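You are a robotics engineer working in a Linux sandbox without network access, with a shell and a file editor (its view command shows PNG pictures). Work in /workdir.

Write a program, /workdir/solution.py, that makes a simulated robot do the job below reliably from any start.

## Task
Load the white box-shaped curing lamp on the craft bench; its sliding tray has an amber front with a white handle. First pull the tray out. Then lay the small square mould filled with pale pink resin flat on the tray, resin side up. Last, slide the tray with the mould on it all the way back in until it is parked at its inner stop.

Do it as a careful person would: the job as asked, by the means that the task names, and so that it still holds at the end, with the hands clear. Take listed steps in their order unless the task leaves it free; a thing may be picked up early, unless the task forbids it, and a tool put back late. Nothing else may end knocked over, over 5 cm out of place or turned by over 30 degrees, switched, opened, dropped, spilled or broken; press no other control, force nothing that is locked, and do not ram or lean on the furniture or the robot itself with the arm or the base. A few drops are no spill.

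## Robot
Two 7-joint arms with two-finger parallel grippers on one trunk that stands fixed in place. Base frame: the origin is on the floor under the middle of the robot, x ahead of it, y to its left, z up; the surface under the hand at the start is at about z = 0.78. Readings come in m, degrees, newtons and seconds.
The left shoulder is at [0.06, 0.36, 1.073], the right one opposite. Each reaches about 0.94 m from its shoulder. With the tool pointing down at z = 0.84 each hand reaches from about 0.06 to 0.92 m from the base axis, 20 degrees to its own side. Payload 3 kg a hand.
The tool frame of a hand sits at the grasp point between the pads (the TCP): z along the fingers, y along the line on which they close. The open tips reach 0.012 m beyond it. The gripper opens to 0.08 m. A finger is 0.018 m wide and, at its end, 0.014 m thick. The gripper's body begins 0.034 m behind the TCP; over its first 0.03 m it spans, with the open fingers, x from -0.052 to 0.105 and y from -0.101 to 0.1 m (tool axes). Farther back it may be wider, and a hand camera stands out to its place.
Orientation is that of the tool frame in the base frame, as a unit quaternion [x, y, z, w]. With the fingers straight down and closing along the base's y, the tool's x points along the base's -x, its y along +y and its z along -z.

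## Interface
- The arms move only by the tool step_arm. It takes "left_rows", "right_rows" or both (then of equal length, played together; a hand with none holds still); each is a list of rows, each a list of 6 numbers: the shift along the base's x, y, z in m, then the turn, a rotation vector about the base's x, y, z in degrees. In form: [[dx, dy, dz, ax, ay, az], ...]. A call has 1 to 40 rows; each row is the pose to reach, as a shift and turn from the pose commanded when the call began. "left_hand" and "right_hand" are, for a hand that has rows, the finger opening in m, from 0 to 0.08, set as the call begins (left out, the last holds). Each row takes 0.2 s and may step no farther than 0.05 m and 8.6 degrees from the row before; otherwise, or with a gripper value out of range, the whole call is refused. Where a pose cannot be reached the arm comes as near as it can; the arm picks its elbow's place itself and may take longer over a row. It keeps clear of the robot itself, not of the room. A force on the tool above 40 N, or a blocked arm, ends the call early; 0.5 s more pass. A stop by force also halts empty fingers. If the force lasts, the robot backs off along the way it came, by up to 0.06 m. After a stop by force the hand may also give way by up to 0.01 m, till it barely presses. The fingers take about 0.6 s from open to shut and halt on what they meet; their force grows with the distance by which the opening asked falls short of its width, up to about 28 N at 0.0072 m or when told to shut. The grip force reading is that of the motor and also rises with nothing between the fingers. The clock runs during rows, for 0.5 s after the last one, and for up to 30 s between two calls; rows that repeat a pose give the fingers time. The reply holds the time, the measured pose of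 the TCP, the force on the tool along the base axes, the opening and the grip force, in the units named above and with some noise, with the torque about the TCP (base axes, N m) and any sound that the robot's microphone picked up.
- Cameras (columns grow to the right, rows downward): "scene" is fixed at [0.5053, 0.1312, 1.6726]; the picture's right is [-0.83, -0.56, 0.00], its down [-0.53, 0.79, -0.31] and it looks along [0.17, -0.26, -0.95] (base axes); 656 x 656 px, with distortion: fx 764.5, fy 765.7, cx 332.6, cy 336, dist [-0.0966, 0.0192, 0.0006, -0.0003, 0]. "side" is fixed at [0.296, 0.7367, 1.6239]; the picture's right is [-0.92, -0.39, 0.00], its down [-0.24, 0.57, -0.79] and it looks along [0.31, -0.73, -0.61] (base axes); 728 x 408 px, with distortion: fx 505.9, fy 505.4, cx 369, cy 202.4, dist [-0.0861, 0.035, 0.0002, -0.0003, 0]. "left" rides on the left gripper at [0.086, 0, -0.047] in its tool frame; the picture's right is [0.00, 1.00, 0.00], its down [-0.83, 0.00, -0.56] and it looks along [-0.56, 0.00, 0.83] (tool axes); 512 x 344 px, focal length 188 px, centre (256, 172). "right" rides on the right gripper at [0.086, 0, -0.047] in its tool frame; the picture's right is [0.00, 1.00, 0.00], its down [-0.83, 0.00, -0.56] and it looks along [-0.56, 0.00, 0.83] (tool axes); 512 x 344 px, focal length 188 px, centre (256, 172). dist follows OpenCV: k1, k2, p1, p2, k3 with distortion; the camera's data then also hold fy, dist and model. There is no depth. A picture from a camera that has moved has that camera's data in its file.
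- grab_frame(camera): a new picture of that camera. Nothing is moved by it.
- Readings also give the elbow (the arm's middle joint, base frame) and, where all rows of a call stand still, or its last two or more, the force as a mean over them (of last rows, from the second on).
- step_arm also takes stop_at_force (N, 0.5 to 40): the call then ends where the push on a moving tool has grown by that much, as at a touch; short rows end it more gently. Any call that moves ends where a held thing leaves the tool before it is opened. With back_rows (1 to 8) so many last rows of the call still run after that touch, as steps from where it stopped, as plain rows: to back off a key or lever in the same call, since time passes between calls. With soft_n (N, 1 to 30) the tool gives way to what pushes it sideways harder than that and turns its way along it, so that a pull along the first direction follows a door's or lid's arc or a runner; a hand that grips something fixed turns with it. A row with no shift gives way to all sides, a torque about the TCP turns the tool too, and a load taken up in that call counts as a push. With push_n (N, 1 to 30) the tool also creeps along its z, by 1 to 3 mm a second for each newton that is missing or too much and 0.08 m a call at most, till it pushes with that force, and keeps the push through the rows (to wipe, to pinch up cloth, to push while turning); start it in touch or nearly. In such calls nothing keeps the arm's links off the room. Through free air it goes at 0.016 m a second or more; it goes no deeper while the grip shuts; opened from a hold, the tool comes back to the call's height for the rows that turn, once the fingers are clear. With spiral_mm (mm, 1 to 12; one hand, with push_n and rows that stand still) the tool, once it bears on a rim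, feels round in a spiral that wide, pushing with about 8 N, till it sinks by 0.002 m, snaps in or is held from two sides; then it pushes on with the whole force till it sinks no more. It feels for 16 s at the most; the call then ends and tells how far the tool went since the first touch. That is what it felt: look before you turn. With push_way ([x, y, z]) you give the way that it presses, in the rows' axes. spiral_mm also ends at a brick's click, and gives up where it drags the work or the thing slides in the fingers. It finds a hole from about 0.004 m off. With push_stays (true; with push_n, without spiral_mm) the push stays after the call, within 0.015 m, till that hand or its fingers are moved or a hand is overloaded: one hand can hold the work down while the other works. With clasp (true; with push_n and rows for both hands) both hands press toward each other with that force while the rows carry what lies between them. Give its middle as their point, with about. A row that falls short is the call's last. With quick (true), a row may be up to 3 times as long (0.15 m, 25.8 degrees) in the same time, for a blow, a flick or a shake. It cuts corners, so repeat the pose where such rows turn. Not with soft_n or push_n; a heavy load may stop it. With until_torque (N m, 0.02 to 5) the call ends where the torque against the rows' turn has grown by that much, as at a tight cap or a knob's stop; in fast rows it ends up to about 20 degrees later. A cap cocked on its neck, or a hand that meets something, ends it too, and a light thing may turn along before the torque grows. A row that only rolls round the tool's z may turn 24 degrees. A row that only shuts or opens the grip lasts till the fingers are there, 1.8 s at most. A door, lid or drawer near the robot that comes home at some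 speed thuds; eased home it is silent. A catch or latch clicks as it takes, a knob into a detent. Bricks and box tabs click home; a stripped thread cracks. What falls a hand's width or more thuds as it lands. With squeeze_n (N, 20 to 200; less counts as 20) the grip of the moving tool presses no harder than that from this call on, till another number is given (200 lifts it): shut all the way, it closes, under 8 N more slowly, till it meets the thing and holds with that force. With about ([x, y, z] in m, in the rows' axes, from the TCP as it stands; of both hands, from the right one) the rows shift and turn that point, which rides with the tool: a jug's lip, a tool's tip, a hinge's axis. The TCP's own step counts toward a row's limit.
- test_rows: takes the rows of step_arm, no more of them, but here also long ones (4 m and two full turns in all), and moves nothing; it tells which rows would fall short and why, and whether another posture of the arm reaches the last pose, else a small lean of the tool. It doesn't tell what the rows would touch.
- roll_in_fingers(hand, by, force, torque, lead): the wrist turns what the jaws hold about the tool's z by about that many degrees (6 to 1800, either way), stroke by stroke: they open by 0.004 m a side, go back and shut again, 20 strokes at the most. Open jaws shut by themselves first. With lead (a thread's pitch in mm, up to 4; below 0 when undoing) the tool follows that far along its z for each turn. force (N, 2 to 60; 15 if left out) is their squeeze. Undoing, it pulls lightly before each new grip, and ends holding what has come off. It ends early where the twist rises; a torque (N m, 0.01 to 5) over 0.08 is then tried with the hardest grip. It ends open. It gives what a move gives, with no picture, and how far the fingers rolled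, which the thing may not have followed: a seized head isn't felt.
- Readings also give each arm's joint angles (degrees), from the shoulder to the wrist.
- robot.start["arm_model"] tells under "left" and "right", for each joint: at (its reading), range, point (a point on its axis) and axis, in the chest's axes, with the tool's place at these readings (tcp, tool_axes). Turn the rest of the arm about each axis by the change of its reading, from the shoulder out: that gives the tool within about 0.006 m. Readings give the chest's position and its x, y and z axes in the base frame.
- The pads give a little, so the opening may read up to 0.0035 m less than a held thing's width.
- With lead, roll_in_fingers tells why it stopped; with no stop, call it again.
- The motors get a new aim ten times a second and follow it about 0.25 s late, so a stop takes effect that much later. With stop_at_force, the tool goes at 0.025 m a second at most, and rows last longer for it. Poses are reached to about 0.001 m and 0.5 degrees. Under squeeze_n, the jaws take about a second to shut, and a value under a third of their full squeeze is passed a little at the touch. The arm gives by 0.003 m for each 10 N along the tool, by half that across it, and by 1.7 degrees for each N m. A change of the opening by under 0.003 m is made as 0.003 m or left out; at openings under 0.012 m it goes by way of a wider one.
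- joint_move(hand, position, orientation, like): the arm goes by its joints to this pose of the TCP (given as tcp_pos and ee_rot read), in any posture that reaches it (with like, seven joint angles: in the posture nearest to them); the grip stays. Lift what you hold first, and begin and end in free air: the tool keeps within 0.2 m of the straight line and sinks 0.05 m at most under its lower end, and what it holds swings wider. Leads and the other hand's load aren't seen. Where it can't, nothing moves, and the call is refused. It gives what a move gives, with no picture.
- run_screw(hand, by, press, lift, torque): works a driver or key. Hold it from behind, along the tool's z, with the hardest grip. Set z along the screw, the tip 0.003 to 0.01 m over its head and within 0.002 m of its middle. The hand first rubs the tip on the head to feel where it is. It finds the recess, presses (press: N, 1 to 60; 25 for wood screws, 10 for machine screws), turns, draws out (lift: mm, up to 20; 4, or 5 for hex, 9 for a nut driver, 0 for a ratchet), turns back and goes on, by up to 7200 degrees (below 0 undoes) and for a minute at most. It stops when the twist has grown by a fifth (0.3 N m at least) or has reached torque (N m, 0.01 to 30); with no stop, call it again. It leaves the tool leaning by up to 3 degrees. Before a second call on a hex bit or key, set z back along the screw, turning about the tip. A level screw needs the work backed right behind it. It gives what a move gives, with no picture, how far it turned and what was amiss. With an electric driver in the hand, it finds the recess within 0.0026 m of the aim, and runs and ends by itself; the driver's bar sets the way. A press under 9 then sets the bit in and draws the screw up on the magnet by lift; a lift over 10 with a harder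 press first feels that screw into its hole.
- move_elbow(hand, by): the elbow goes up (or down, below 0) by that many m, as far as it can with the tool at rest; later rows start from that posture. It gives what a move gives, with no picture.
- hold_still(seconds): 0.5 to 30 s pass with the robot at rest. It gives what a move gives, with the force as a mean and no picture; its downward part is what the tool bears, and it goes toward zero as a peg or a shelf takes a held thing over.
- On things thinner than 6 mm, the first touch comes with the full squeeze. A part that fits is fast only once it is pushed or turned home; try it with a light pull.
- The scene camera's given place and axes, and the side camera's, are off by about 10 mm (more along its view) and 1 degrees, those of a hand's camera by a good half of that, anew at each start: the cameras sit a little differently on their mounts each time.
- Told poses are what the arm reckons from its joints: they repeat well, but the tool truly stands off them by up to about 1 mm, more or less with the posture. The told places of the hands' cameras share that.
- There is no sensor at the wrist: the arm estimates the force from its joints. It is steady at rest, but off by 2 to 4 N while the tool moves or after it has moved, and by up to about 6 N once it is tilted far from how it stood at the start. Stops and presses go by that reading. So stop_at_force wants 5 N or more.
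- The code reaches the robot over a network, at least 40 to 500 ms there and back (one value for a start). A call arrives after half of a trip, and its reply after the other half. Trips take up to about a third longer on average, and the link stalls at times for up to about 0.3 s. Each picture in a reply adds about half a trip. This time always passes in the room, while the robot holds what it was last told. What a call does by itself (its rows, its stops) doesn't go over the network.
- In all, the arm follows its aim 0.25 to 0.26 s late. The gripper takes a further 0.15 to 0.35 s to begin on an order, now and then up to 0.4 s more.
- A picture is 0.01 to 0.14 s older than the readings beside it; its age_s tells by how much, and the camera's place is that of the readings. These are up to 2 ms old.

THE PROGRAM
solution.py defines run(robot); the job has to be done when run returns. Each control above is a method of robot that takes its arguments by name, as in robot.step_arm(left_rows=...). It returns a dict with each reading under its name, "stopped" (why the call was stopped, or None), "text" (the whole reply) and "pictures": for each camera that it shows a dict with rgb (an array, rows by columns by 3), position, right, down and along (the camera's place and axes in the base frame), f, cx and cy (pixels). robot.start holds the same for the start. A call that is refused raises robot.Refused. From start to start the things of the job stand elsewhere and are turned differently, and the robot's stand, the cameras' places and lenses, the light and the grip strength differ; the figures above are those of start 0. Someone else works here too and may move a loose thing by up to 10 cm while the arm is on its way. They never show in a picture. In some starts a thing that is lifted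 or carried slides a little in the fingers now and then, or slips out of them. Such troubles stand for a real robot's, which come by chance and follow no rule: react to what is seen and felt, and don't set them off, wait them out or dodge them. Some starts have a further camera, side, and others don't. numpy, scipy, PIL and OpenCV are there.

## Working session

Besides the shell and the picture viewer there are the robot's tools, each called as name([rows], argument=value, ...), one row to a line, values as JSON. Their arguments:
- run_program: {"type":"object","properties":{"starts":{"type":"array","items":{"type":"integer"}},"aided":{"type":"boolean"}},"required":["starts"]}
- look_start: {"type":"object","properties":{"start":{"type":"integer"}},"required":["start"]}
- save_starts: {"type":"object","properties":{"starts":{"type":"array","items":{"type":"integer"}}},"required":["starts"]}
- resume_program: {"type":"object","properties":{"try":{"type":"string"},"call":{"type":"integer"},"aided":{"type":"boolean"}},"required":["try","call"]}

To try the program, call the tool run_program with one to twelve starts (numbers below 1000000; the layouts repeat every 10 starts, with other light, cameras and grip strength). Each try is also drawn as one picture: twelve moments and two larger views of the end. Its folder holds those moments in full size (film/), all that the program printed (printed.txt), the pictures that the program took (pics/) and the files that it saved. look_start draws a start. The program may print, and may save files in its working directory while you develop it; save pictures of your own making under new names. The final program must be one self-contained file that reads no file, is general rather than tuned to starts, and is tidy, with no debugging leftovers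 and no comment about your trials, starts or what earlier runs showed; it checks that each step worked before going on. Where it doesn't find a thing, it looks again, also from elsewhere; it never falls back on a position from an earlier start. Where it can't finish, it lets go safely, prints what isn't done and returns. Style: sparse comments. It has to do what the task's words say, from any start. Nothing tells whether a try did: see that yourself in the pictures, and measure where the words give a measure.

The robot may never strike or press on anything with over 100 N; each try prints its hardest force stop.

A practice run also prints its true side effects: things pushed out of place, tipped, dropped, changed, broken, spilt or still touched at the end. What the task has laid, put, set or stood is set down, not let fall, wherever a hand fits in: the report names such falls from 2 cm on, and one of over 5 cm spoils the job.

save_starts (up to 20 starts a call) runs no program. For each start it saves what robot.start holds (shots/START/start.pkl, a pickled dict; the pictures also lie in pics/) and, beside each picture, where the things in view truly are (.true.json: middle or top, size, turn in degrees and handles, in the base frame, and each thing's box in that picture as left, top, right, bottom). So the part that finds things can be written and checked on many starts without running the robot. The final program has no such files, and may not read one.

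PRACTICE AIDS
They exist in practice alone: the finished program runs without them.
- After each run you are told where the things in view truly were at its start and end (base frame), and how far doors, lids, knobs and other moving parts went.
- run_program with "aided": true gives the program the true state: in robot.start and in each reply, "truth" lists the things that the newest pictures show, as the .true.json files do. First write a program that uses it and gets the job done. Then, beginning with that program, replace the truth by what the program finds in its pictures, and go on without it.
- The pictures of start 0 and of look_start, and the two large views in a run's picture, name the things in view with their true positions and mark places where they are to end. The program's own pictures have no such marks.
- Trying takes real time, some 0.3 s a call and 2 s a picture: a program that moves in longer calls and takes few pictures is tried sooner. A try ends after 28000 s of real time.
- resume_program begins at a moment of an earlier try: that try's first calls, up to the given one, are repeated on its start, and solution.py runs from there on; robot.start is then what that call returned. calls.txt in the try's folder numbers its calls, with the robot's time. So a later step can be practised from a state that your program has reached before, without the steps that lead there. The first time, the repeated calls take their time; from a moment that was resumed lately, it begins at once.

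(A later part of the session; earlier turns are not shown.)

```bash
cd /workdir && cat dev/part2.py && cat dev/build.sh
```

```text
class Trouble(Exception):
    """A step didn't work out."""


def attitude(tilt, yaw):
    """Fingers leaning forward by tilt degrees toward yaw, with the camera on the leading side."""
    s, c = np.sin(np.radians(tilt)), np.cos(np.radians(tilt))
    return Rot.from_euler('z', yaw) * Rot.from_matrix([[c, 0, s], [0, -1, 0], [s, 0, -c]])


def nearest_side(square_yaw, yaw):
    return yaw + (square_yaw - yaw + np.pi / 4) % (np.pi / 2) - np.pi / 4


class Hand:
    def __init__(self, robot, side):
        self.robot, self.side = robot, side
        self.sign = 1 if side == 'left' else -1
        self.note(robot.start)

    def note(self, reply):
        self.pos = np.array(reply[self.side + '_tcp_pos'], float)
        self.rot = Rot.from_quat(reply[self.side + '_ee_rot'])
        self.gap = reply[self.side + '_finger_gap']

    def play(self, rows, grip=None, **options):
        """Runs the rows; returns why they were stopped, if they were."""
        options[self.side + '_rows'] = np.asarray(rows, float).tolist()
        if grip is not None:
            options[self.side + '_hand'] = grip
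        reply = self.robot.step_arm(**options)
        self.note(reply)
        return reply['stopped']

    def move(self, rows, grip=None):
        stopped = self.play(rows, grip)
        if stopped:
            raise Trouble(stopped)

    @staticmethod
    def rows(shift, turn=(0, 0, 0), step=0.04):
        count = int(np.clip(np.ceil(max(np.linalg.norm(shift) / step, np.linalg.norm(turn) / 7)), 1, 40))
        return np.outer(np.arange(1, count + 1) / count, np.r_[shift, turn])

    def rows_to(self, pos, rot=None, step=0.04):
        turn = np.zeros(3) if rot is None else (rot * self.rot.inv()).as_rotvec(degrees=True)
        return self.rows(pos - self.pos, turn, step)

    def shift(self, by, step=0.02):
        self.move(self.rows(by, step=step))

    def rise_to(self, z, step=0.02):
        if self.pos[2] < z - 0.003:
            self.shift([0, 0, z - self.pos[2]], step)

    def lower_to(self, pos):
        self.play(self.rows_to(pos, step=0.002), stop_at_force=6)

    def go(self, pos, rot=None, step=0.04, within=0.02, grip=None):
        for _ in range(3):
            self.move(self.rows_to(pos, rot, step), grip)
            miss = np.linalg.norm(pos - self.pos)
            if miss < within:
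                return
        if miss > within + 0.002:
            raise Trouble('the hand fell short of its aim')

    def trace(self, points, rot, step):
        rows = self.rows_to(points[0], rot, step)
        for leg in np.diff(points, axis=0):
            rows = np.r_[rows, rows[-1] + self.rows(leg, step=step)]
        self.move(rows)

    def reaches(self, pos, rot):
        reply = self.robot.test_rows(**{self.side + '_rows': self.rows_to(pos, rot).tolist()})
        return 'every row' in reply['text']

    def grip(self, opening, **options):
        self.play(np.zeros((5, 6)), opening, **options)

    def look(self):
        return View(self.robot.grab_frame(camera=self.side)['pictures'][self.side], self)


def slab(lo, hi, spacing=0.006):
    axes = [np.linspace(a, b, int((b - a) / spacing) + 2) if b > a else [a] for a, b in zip(lo, hi)]
    return np.stack(np.meshgrid(*axes), -1).reshape(-1, 3)


# The low parts of the open gripper in tool axes: fingers, palm, motor box, camera.
GRIPPER = np.concatenate([
    slab([-0.009, 0.034, -0.034], [0.009, 0.054, 0.012]), slab([-0.009, -0.054, -0.034], [0.009, -0.034, 0.012]),
    slab([-0.03, -0.1, -0.034], [0.03, 0.1, -0.034]), slab([-0.052, -0.05, -0.082], [-0.03, 0.05, -0.045]),
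    slab([0.075, -0.03, -0.049], [0.091, 0.03, -0.049]),
])

# Tilts at which the hand fits between the tray's front and the lamp, each with the
# distance from the handle to the TCP that it needs.
SEATS = {20: 0.101, 25: 0.105, 30: 0.111, 35: 0.117}
MOULD_SEAT = 0.096
HANDLE_TILT = 45
HOVER, HOLD = np.array([-0.03, 0, 0.07]), np.array([0.004, 0, 0.034])
LOW, HIGH = 0.02, 0.071
PULL, PUSH = 1, -1
MOST_DRAG = {PULL: 0.0008, PUSH: 0.0035}
ARM_GIVE = 0.002
STEPS = ('pull the tray out', 'lay the mould on the tray', 'slide the tray back in')

Grasp = namedtuple('Grasp', 'tilt yaw lead')


def grasp_point(pose, grasp):
    """Where the TCP holds the mould with the fingertips just clear of what it lies on."""
    tilt = np.radians(grasp.tilt)
    return pose[:3] + grasp.lead * heading(grasp.yaw) + [0, 0, 0.012 * np.cos(tilt) + 0.009 * np.sin(tilt) + 0.002]


def bearing(openings):
    """How deep to bear on the handle, and by how many degrees to tip it up.

    The lamp slides about as easily as its tray, so the hand presses it onto the bench:
    the less the farther out the tray is, or the lamp would lean over.
    """
    depths = 0.0005 / (0.025 + np.maximum(openings, 0))
    return np.minimum(depths, 0.008), np.interp(openings, [0.03, 0.11], [0, 6])


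class Job:
    def __init__(self, robot):
        self.robot = robot
        self.hands = {side: Hand(robot, side) for side in ('left', 'right')}
        self.hand = None
        self.state = np.zeros(STATE_SIZE)
        self.state[LAMP] = [0, 0, BENCH, 0]
        self.spotted = self.calibrated = False
        self.hint = None
        self.holding = None
        self.in_hand = None
        self.blocked = False
        self.home = None
        self.tipped = self.dragged = 0.0
        self.doubts = self.stalls = 0
        self.lifted = self.dropped = self.laid = self.parked = False
        self.slack = 0.0015

    @property
    def yaw(self):
        return self.state[LAMP][3]

    @property
    def bench(self):
        return self.state[LAMP][2]

    @property
    def opening(self):
        return self.state[OPENING]

    @property
    def tray_is_out(self):
        return self.opening > TRAVEL - 0.007

    @property
    def inward(self):
        return heading(self.yaw)

    def at_lamp(self, offset):
        return place(offset, self.state[LAMP])

    def at_tray(self, offset):
        """A point given in lamp axes from the bench under the handle."""
        return self.at_lamp(np.add(offset, [HANDLE[0] - self.opening, 0, 0]))

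    def from_tray(self, point):
        return unplace(point, self.state[LAMP]) - [HANDLE[0] - self.opening, 0, 0]

    def fixed_views(self):
        for name in ('scene', 'side'):
            if name in self.robot.start['pictures']:
                yield View(self.robot.grab_frame(camera=name)['pictures'][name])

    def lookouts(self):
        for x in (0.6, 0.42):
            for y in (0.08, 0.33, -0.17):
                yield np.array([x, y * self.hand.sign, self.bench + 0.25])

    def prepare(self):
        """Picks the arm on the side of the work, parks the other and turns the camera forward."""
        views = [View(picture) for picture in self.robot.start['pictures'].values()]
        score, lamp = max((spot_lamp(view, self.state) for view in views), key=lambda found: found[0])
        if score > 1.2:
            self.state[LAMP], self.spotted = lamp, True
        middle = self.state[LAMP][1]
        moulds = [found for view in views for found in spot_moulds(view, self.state)]
        if moulds:
            self.hint = max(moulds, key=lambda found: found[0])[1]
            middle = (middle + self.hint[1]) / 2
        hand, idle = (self.hands[side] for side in (('left', 'right') if middle > 0.06 else ('right', 'left')))
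        idle.go(np.array([0.45, 0.42 * idle.sign, BENCH + 0.3]))
        hand.go(np.array([0.55, 0.25 * hand.sign, BENCH + 0.24]), attitude(0, hand.sign * np.pi / 2), grip=0.08)
        hand.go(np.array([0.55, 0.15 * hand.sign, BENCH + 0.24]), attitude(25, 0))
        self.hand = hand

    def search_lamp(self):
        def views():
            yield from self.fixed_views()
            for spot in self.lookouts():
                if self.hand.reaches(spot, attitude(42, 0)):
                    self.hand.go(spot, attitude(42, 0))
                    yield self.hand.look()
                    yield from self.fixed_views()

        for view in views():
            score, pose = spot_lamp(view, self.state)
            if score > 1.2:
                self.state[LAMP], self.spotted = pose, True
                return
        raise Trouble('the lamp was not found')

    def aim_camera(self, view):
        """The finger pads in the picture tell how the camera is shifted on its mount."""
        self.state[MOUNT] = 0
        shifts = slab([-0.014, -0.014, -0.03], [0.014, 0.014, 0.03], 0.002)
        self.state[:3] = shifts[view.best_shift(PADS, self.state, -shifts @ view.axes, 3.0)]
        self.state = fit([view], PADS, self.state, spread(mount=[0.005] * 3 + [0.003] * 3), (4, 3))

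    def survey_lamp(self):
        """Measures the lamp and the tray from above; returns that view."""
        self.hand.rise_to(self.bench + 0.1)
        for height in (0.16, 0.21) * 2:
            if not self.spotted:
                self.search_lamp()
            self.hand.go(self.at_lamp([-0.145, 0, height]), attitude(42, self.yaw), grip=0.08)
            view = self.hand.look()
            if not self.calibrated:
                self.aim_camera(view)
            score, pose = spot_lamp(view, self.state)
            if score < 1.0:
                self.spotted = height < 0.2
                continue
            self.state[LAMP] = pose
            sigma = spread(lamp=[0.02, 0.02, 0 if self.calibrated else 0.01, 0.05])
            state = fit([view], BODY, self.state, sigma, (8, 8, 5, 3))
            state[OPENING] = 0
            state = scan_opening(view, state, -0.008, TRAVEL + 0.01)
            state = fit([view], BODY + TRAY, state, sigma + spread(opening=0.01), (4, 3, 2))
            if view.confirms(BODY, state) and view.confirms(TRAY, state, 0.4, 8):
                self.state = state
                return view
        self.calibrated = False
        raise Trouble('the lamp could not be measured')

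    def hover_at_handle(self, overview=None):
        """Measures lamp and tray from close by; at first, with the overview, the camera's mount too."""
        self.hand.go(self.at_tray(HOVER), attitude(40, self.yaw), grip=0.08)
        view, prior = self.hand.look(), self.state.copy()
        if self.calibrated:
            views, parts, sigma = [view], BODY + TRAY, spread(lamp=[0.02, 0.02, 0, 0.05], opening=0.005)
        else:
            views, parts, prior[MOUNT] = [view, overview], BODY + TRAY + PADS, 0
            sigma = spread([0.006, 0.006, 0.012] + [0.008] * 3, [0.02, 0.02, 0.01, 0.05], 0.005)
        state = fit(views, parts, self.state, sigma, (8, 5), prior)
        state = fit(views, parts, scan_opening(view, state, -0.01, 0.01), sigma, (5, 3, 2), prior)
        self.calibrated = view.confirms(TRAY, state, 0.45) and view.confirms(BODY + TRAY, state, 0.5)
        if not self.calibrated:
            raise Trouble('the handle is not where it was')
        self.state = state
        self.note_drag()
        self.home = None
        return view

    def note_drag(self):
        """Keeps count of how far the hand has dragged the lamp outward."""
        if self.home is not None:
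            self.dragged = (self.home - self.state[LAMP][:3]) @ self.inward

    def follow_lamp(self, way):
        """With the handle in the fingers, keeps track of the lamp as far as it is in view."""
        view = self.hand.look()
        self.state[OPENING] += HOLD[0] - self.from_tray(self.hand.pos)[0]
        if view.support(BODY, self.state)[1] >= 16:
            shifts = -way * np.arange(-0.003, 0.028, 0.0005)[:, None] * self.inward
            state = self.state.copy()
            state[LAMP][:3] += shifts[view.best_shift(BODY, state, shifts)]
            state = fit([view], BODY, state, spread(lamp=[0.002, 0.002, 0, 0.005]), (8, 5, 3))
            if not view.confirms(BODY, state, 0.3, 8):
                raise Trouble('the lamp is not where it was')
            self.state = state
            self.state[OPENING] += HOLD[0] - self.from_tray(self.hand.pos)[0]
            self.note_drag()
        in_sight = self.laid and way == PUSH and self.opening > 0.08
        if in_sight and self.doubts < 2 and not self.lies_well(self.mould_on_tray(view)):
            self.laid, self.doubts = False, self.doubts + 1
            raise Trouble('the mould has shifted on the tray')

    def take_handle(self):
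        hand = self.hand
        if np.linalg.norm(self.from_tray(hand.pos) - HOVER) > 0.01:
            self.hover_at_handle()
        self.home = self.state[LAMP][:3] + self.dragged * self.inward
        hand.go(self.at_tray(HOLD), attitude(HANDLE_TILT, self.yaw), 0.01, 0.0007)
        self.holding, self.tipped = 'handle', 0.0
        hand.grip(0.0, squeeze_n=200)
        if not 0.054 < hand.gap < 0.064:
            raise Trouble('the handle was missed')

    def stroke(self, way, length, step, lifted=False):
        """Bears on the handle (or lifts it a little), moves it, and takes the load off again."""
        hand, start, outward = self.hand, self.hand.pos, -way * self.inward
        far = length + ARM_GIVE
        gone = np.r_[0, np.linspace(0, far, min(int(far / step), 34) + 2), far, length]
        depths, tips = bearing(self.opening + way * gone)
        if lifted:
            depths[:], tips[:] = -0.002, 0
        depths[-1] = 0
        tips = np.maximum.accumulate(np.maximum(tips - self.tipped, 0))
        # Square to the outstretched arm, so that bearing down doesn't also shove the tray.
        down = [-0.26, 0.1 * hand.sign, -1]
        hand.move(np.c_[np.outer(gone, outward) + np.outer(depths, down), np.outer(tips, heading(self.yaw + np.pi / 2))])
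        self.tipped += tips[-1]
        if hand.gap < 0.05:
            raise Trouble('the handle slipped from the fingers')
        if (hand.pos - start) @ outward < length - 0.007:
            raise Trouble('the hand fell short of its aim')

    def slide_tray(self, way):
        """Moves the tray to its stop in strokes, and sets the lamp back whenever it has come along."""
        self.take_handle()
        first, gentle = self.opening, True
        for _ in range(20):
            if way * self.dragged > MOST_DRAG[way]:
                self.stroke(-way, way * self.dragged + 0.0005, 0.002, lifted=True)
                self.follow_lamp(-way)
            left = TRAVEL - 0.001 - self.opening if way == PULL else self.opening - 0.006
            if left < 0.003:
                break
            longest, step = (0.01, 0.0015) if gentle else (0.024, 0.005)
            before = self.dragged
            self.stroke(way, left / np.ceil(left / longest), step)
            self.follow_lamp(way)
            gentle = abs(self.dragged - before) > 0.005
        self.stalls += left > 0.003 and way * (self.opening - first) < 0.003
        if way == PUSH and self.opening < 0.009:
            self.seat_tray()
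        self.let_go()

    def seat_tray(self):
        """Eases the tray against its inner stop and a little beyond, which also takes a dragged lamp back."""
        beyond = max(self.dragged, 0.002)
        self.stroke(PUSH, self.opening + beyond, 0.0004)
        self.state[OPENING] = 0
        self.state[LAMP][:3] += beyond * self.inward

    def let_go(self):
        held, self.holding, self.in_hand = self.holding, None, None
        if held == 'handle':
            self.hand.grip(0.08)
            self.hand.shift([0, 0, 0.04] - 0.03 * self.inward)
        elif held == 'mould':
            self.hand.grip(0.068)
            self.hand.shift([0, 0, 0.06], 0.015)

    def on_tray(self, pose):
        x, y, _ = self.from_tray(pose[:3])
        return 0.03 < x < 0.16 and abs(y) < 0.068

    def lies_well(self, pose):
        if pose is None:
            return False
        x, y, _ = self.from_tray(place(SHELL.points, pose)).T
        return x.max() < 0.15 and abs(y).max() < 0.064

    def measure_mould(self, view, pose, reaches=(8, 5, 3, 2)):
        """The mould's fitted pose if its square outline is there, and whether resin shows in it."""
        state = self.state.copy()
        state[MOULD] = pose
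        shell = [SHELL._replace(channel='light') if self.on_tray(pose) else SHELL]
        state = fit([view], shell + [RESIN, GLOSS], state, spread(mould=[0.02, 0.02, 0, 0.3]), reaches)
        if not view.confirms(shell, state, 0.55):
            return None, False
        return state[MOULD], view.confirms([RESIN], state, 0.5, 8) or view.confirms([GLOSS], state, 0.6, 8)

    def mould_on_tray(self, view):
        """The pose of the mould if the view shows it lying flat on the tray, resin up."""
        state = self.state.copy()
        state[MOULD] = np.r_[self.at_tray([0.09, 0, BED_Z]), self.yaw]
        shifts = place(slab([-0.045, -0.066, 0], [0.045, 0.066, 0], 0.0015), [0, 0, 0, self.yaw])
        state[MOULD][:3] += shifts[view.best_shift([RESIN], state, shifts)]
        state = fit([view], [RESIN], state, spread(mould=[0.01, 0.01, 0, 0]), (3, 2))
        shell, options = [SHELL._replace(channel='light')], []
        for turn in np.radians(np.arange(-45, 45, 5)):
            state[MOULD][3] = self.yaw + turn
            options.append((view.support(shell, state)[0], state[MOULD].copy()))
        pose, resin = self.measure_mould(view, max(options, key=lambda option: option[0])[1], (3, 2))
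        return pose if resin else None

    def check_tray(self, close_up, overview):
        def views():
            yield from (close_up, overview)
            for offset, tilt in (([-0.03, 0.02, 0.1], 38), ([0.03, 0, 0.11], 32)):
                self.hand.go(self.at_tray(offset), attitude(tilt, self.yaw))
                yield self.hand.look()

        return next((pose for pose in map(self.mould_on_tray, views()) if pose is not None), None)

    def find_mould(self):
        def spots():
            if self.hint is not None:
                yield np.r_[self.hint[:2] - 0.05 * self.inward[:2], self.bench + 0.17]
            for view in self.fixed_views():
                for _, pose in spot_moulds(view, self.state)[:1]:
                    yield np.r_[pose[:2] - 0.03 * self.inward[:2], self.bench + 0.21]
            yield from self.lookouts()

        rot = attitude(28, self.yaw)
        self.hand.rise_to(self.bench + 0.13)
        for spot in spots():
            if not self.hand.reaches(spot, rot):
                continue
            self.hand.go(spot, rot, grip=0.08)
            view = self.hand.look()
            for score, rough in spot_moulds(view, self.state, spot[:2] - 0.3, spot[:2] + 0.3)[:3]:
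                pose, resin = self.measure_mould(view, rough, (4, 3, 2))
                if score > 0.7 and resin:
                    self.hint = pose
                    return pose
        raise Trouble('the mould was not found')

    def fits_in(self, pos, rot, margin=0.003):
        """Whether the open gripper can come straight down to this pose, past the lamp and the tray."""
        x, y, z = unplace(pos + rot.apply(GRIPPER), self.state[LAMP]).T
        out = self.opening
        for near, far, half, top in ((0, 0.15, 0.09, 0.087), (-0.007 - out, -0.003 - out, 0.074, 0.057),
                                     (-0.034 - out, -0.006 - out, 0.03, 0.035), (-out, 0, 0.068, 0.007)):
            if ((x > near - margin) & (x < far + margin) & (abs(y) < half + margin) & (z < top + margin)).any():
                return False
        return True

    def plan_grasp(self, pose):
        """A grasp that is in reach, keeps off the lamp and also suits the tray."""
        hand, favoured = self.hand, self.yaw + 0.15 * self.hand.sign
        yaws = nearest_side(pose[3], self.yaw) + np.radians([-90, 0, 90])
        yaws = sorted(yaws, key=lambda yaw: abs(yaw - favoured))[:2]
        for yaw in yaws[::-1] if self.blocked else yaws:
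            for tilt, seat in SEATS.items():
                grasp = Grasp(tilt, yaw, min(0.008, seat - MOULD_SEAT))
                point, rot = grasp_point(pose, grasp), attitude(tilt, yaw)
                seated = self.at_lamp([HANDLE[0] - TRAVEL + seat + 0.004, 0, 0.025])
                if (self.fits_in(point, rot) and hand.reaches(seated, attitude(tilt, self.yaw))
                        and hand.reaches(point, rot)):
                    return grasp
        return None

    def pick_mould(self, pose, grasp):
        hand = self.hand
        for back, height in ((0.05, 0.07), (0.0, 0.03), (0.0, 0.03), (0.0, 0.03)):
            point, rot = grasp_point(pose, grasp), attitude(grasp.tilt, grasp.yaw)
            if not self.fits_in(point, rot, 0.001):
                raise Trouble('the mould lies too close to the tray')
            if back and self.on_tray(pose):
                back, height = 0.01, 0.08
            hand.go(point - back * heading(grasp.yaw) + [0, 0, height], rot, grip=0.08)
            before, (pose, _) = pose, self.measure_mould(hand.look(), pose)
            if pose is None:
                raise Trouble('the mould is not where it was')
            self.hint, grasp = pose, grasp._replace(yaw=nearest_side(pose[3], grasp.yaw))
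            if not back and np.linalg.norm(pose[:2] - before[:2]) < 0.003:
                break
        point = grasp_point(pose, grasp)
        hand.go(point + [0, 0, 0.014], attitude(grasp.tilt, grasp.yaw), 0.005, grip=0.068)
        hand.lower_to(point)
        if hand.pos[2] > point[2] + 0.003:
            self.blocked = not self.blocked
            raise Trouble('the fingers met something above the mould')
        self.holding = 'mould'
        hand.grip(0.0, squeeze_n=20)
        if not 0.042 < hand.gap < 0.053:
            raise Trouble('the mould was missed')
        self.lifted, self.in_hand = True, np.array([-grasp.lead, 0, pose[2] - hand.pos[2]])
        in_front = self.from_tray(hand.pos)[0] < -0.05
        hand.rise_to(self.bench + (LOW if in_front else HIGH) - self.in_hand[2], 0.007 if in_front else 0.015)

    def carry(self, tilt, *offsets):
        """Takes the mould, level, along places given from the bench under the handle."""
        self.hand.trace(self.at_tray(np.array(offsets) - self.in_hand), attitude(tilt, self.yaw), 0.02)
        if self.hand.gap < 0.04:
            raise Trouble('the mould slipped from the fingers')

    def lay_mould(self, tilt):
        hand, seat, way = self.hand, SEATS[tilt] + self.in_hand[0], []
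        if hand.pos[2] < self.bench + HIGH:
            self.carry(tilt, [-0.06, 0, LOW])
            view = hand.look()
            state = fit([view], TRAY, self.state, spread(lamp=[0.01, 0.01, 0, 0.01]))
            if not view.confirms(TRAY, state, 0.4):
                raise Trouble('the tray is not where it was')
            self.state, way = state, [[-0.04, 0, HIGH]]
        self.carry(tilt, *way, [0.058, 0, HIGH], [seat, 0, 0.036], [seat, 0, BED_Z + 0.013])
        hand.lower_to(self.at_tray([seat, 0, BED_Z - 0.001] - self.in_hand))
        self.hint = np.r_[hand.pos, 0]
        self.let_go()

    def clear_mould(self):
        """Moves the mould away from the tray, which has to go back in for that."""
        self.slide_tray(PUSH)
        pose = self.find_mould()
        grasp = self.plan_grasp(pose)
        if grasp is None:
            raise Trouble('the mould is out of reach')
        self.pick_mould(pose, grasp)
        self.carry(grasp.tilt, [self.opening - TRAVEL - 0.08, 0, self.hand.pos[2] + self.in_hand[2] - self.bench])
        self.put_down()

    def put_down(self):
        """Lets go, after lowering a mould that is still held onto what lies under it."""
        hand = self.hand
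        if self.in_hand is not None:
            hand.grip(0.0)
            self.dropped = hand.gap < 0.04
            if not self.dropped:
                ahead = self.from_tray(hand.pos)[0]
                if -0.05 < ahead < 0.09 and hand.pos[2] > self.bench + HIGH:
                    hand.shift((-0.07 - ahead) * self.inward)
                hand.lower_to(np.r_[hand.pos[:2], self.bench - 0.001 - self.in_hand[2]])
        if self.holding == 'mould':
            self.hint = np.r_[hand.pos, 0]
        self.let_go()

    def fetch_mould(self, pose):
        self.hand.rise_to(self.bench + 0.13)
        pose = self.find_mould() if pose is None else pose
        grasp = self.plan_grasp(pose)
        if grasp is not None:
            self.pick_mould(pose, grasp)
            self.lay_mould(grasp.tilt)
        elif self.on_tray(pose) or np.linalg.norm(self.from_tray(pose[:3]) - [0.06, 0, 0]) > 0.2:
            raise Trouble('the mould is out of reach')
        else:
            self.clear_mould()

    def park_tray(self):
        if self.opening > self.slack:
            self.slide_tray(PUSH)
            self.hover_at_handle()
        self.parked = self.opening < self.slack
        self.slack = min(self.slack + 0.0005, 0.003)

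    def advance(self):
        """Looks at how things stand and does the next step that is open."""
        if self.hand is None:
            self.prepare()
        overview = self.survey_lamp()
        close_up, pose = self.hover_at_handle(overview), None
        if self.lifted and self.opening > TRAVEL - 0.03:
            pose = self.check_tray(close_up, overview)
            self.laid, self.dropped = self.lies_well(pose) and not self.dropped, False
        if self.laid:
            self.park_tray()
        elif not self.tray_is_out:
            self.slide_tray(PULL)
        else:
            self.fetch_mould(pose)

    def withdraw(self):
        if self.hand is not None:
            self.hand.grip(0.08)
            self.hand.rise_to(self.bench + 0.12)
            self.hand.shift([0, 0, 0.08] - 0.12 * self.inward, 0.04)

    def attempt(self, action):
        try:
            action()
        except (Trouble, self.robot.Refused) as trouble:
            print('Setback:', trouble)
            return False
        return True

    def steps_left(self):
        return STEPS[3 if self.parked else 2 if self.laid else int(self.tray_is_out):]


def run(robot):
    job = Job(robot)
    for _ in range(16):
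        if not job.attempt(job.advance):
            job.attempt(job.put_down)
        if job.parked or job.stalls > 1:
            break
    job.attempt(job.withdraw)
    left = job.steps_left()
    print('Not done: ' + '; '.join(left) + '.' if left else 'Done.')
#!/bin/bash
cd /workdir/dev
if [ "$1" = debug ]; then cat part1.py part2.py debug.py > ../solution.py; else cat part1.py part2.py > ../solution.py; fi
python3 -c "import sys; sys.path.insert(0,'/workdir'); import solution" && wc -l ../solution.py
```

```bash
cd /workdir && ls runs/028_start32 && cat dev/short.py && cat runs/028_start32/printed.txt | head -50
```

```text
calls.txt
film
film.png
log.txt
pics
printed.txt
shots.pkl
solution.py
import re,sys
L=open(sys.argv[1]+'/log.txt').read().split('\n')
a,b=float(sys.argv[2]),float(sys.argv[3]); t=0
for l in L:
    m=re.match(r'([\d.]+) (\w+) \[(.*?)\] F \[(.*?)\] g (\S+) (.*)',l)
    if m:
        t=float(m.group(1))
        if a<=t<=b:
            T=re.search(r'T([-\d.e]+) \[(.*?)\]',m.group(6)); Lp=re.search(r'L\[(.*?)\] (\S+) t(\d+)(.*)',m.group(6))
            print(t,m.group(2)[:8],m.group(3).replace(',',''),'F',m.group(4).replace(',',''),'o',T and T.group(1),'hz',T and T.group(2).split()[-1],'L',Lp and (Lp.group(1).replace(',','')+' '+Lp.group(2)+Lp.group(4)[:30]))
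    elif a<=t<=b and ('TROUBLE' in l or '> hover' in l or ('-f' in sys.argv and '> follow' in l)): print('   ',re.sub(r'H \[.*?\] |mount.*','',l.strip()))
Setback: stopped in row 5 (right hand): the held thing left the tool; the commanded pose is now the measured one
Setback: the mould is not where it was
Setback: stopped in row 7 (right hand): the held thing left the tool; the commanded pose is now the measured one
Not done: pull the tray out; lay the mould on the tray; slide the tray back in.
```

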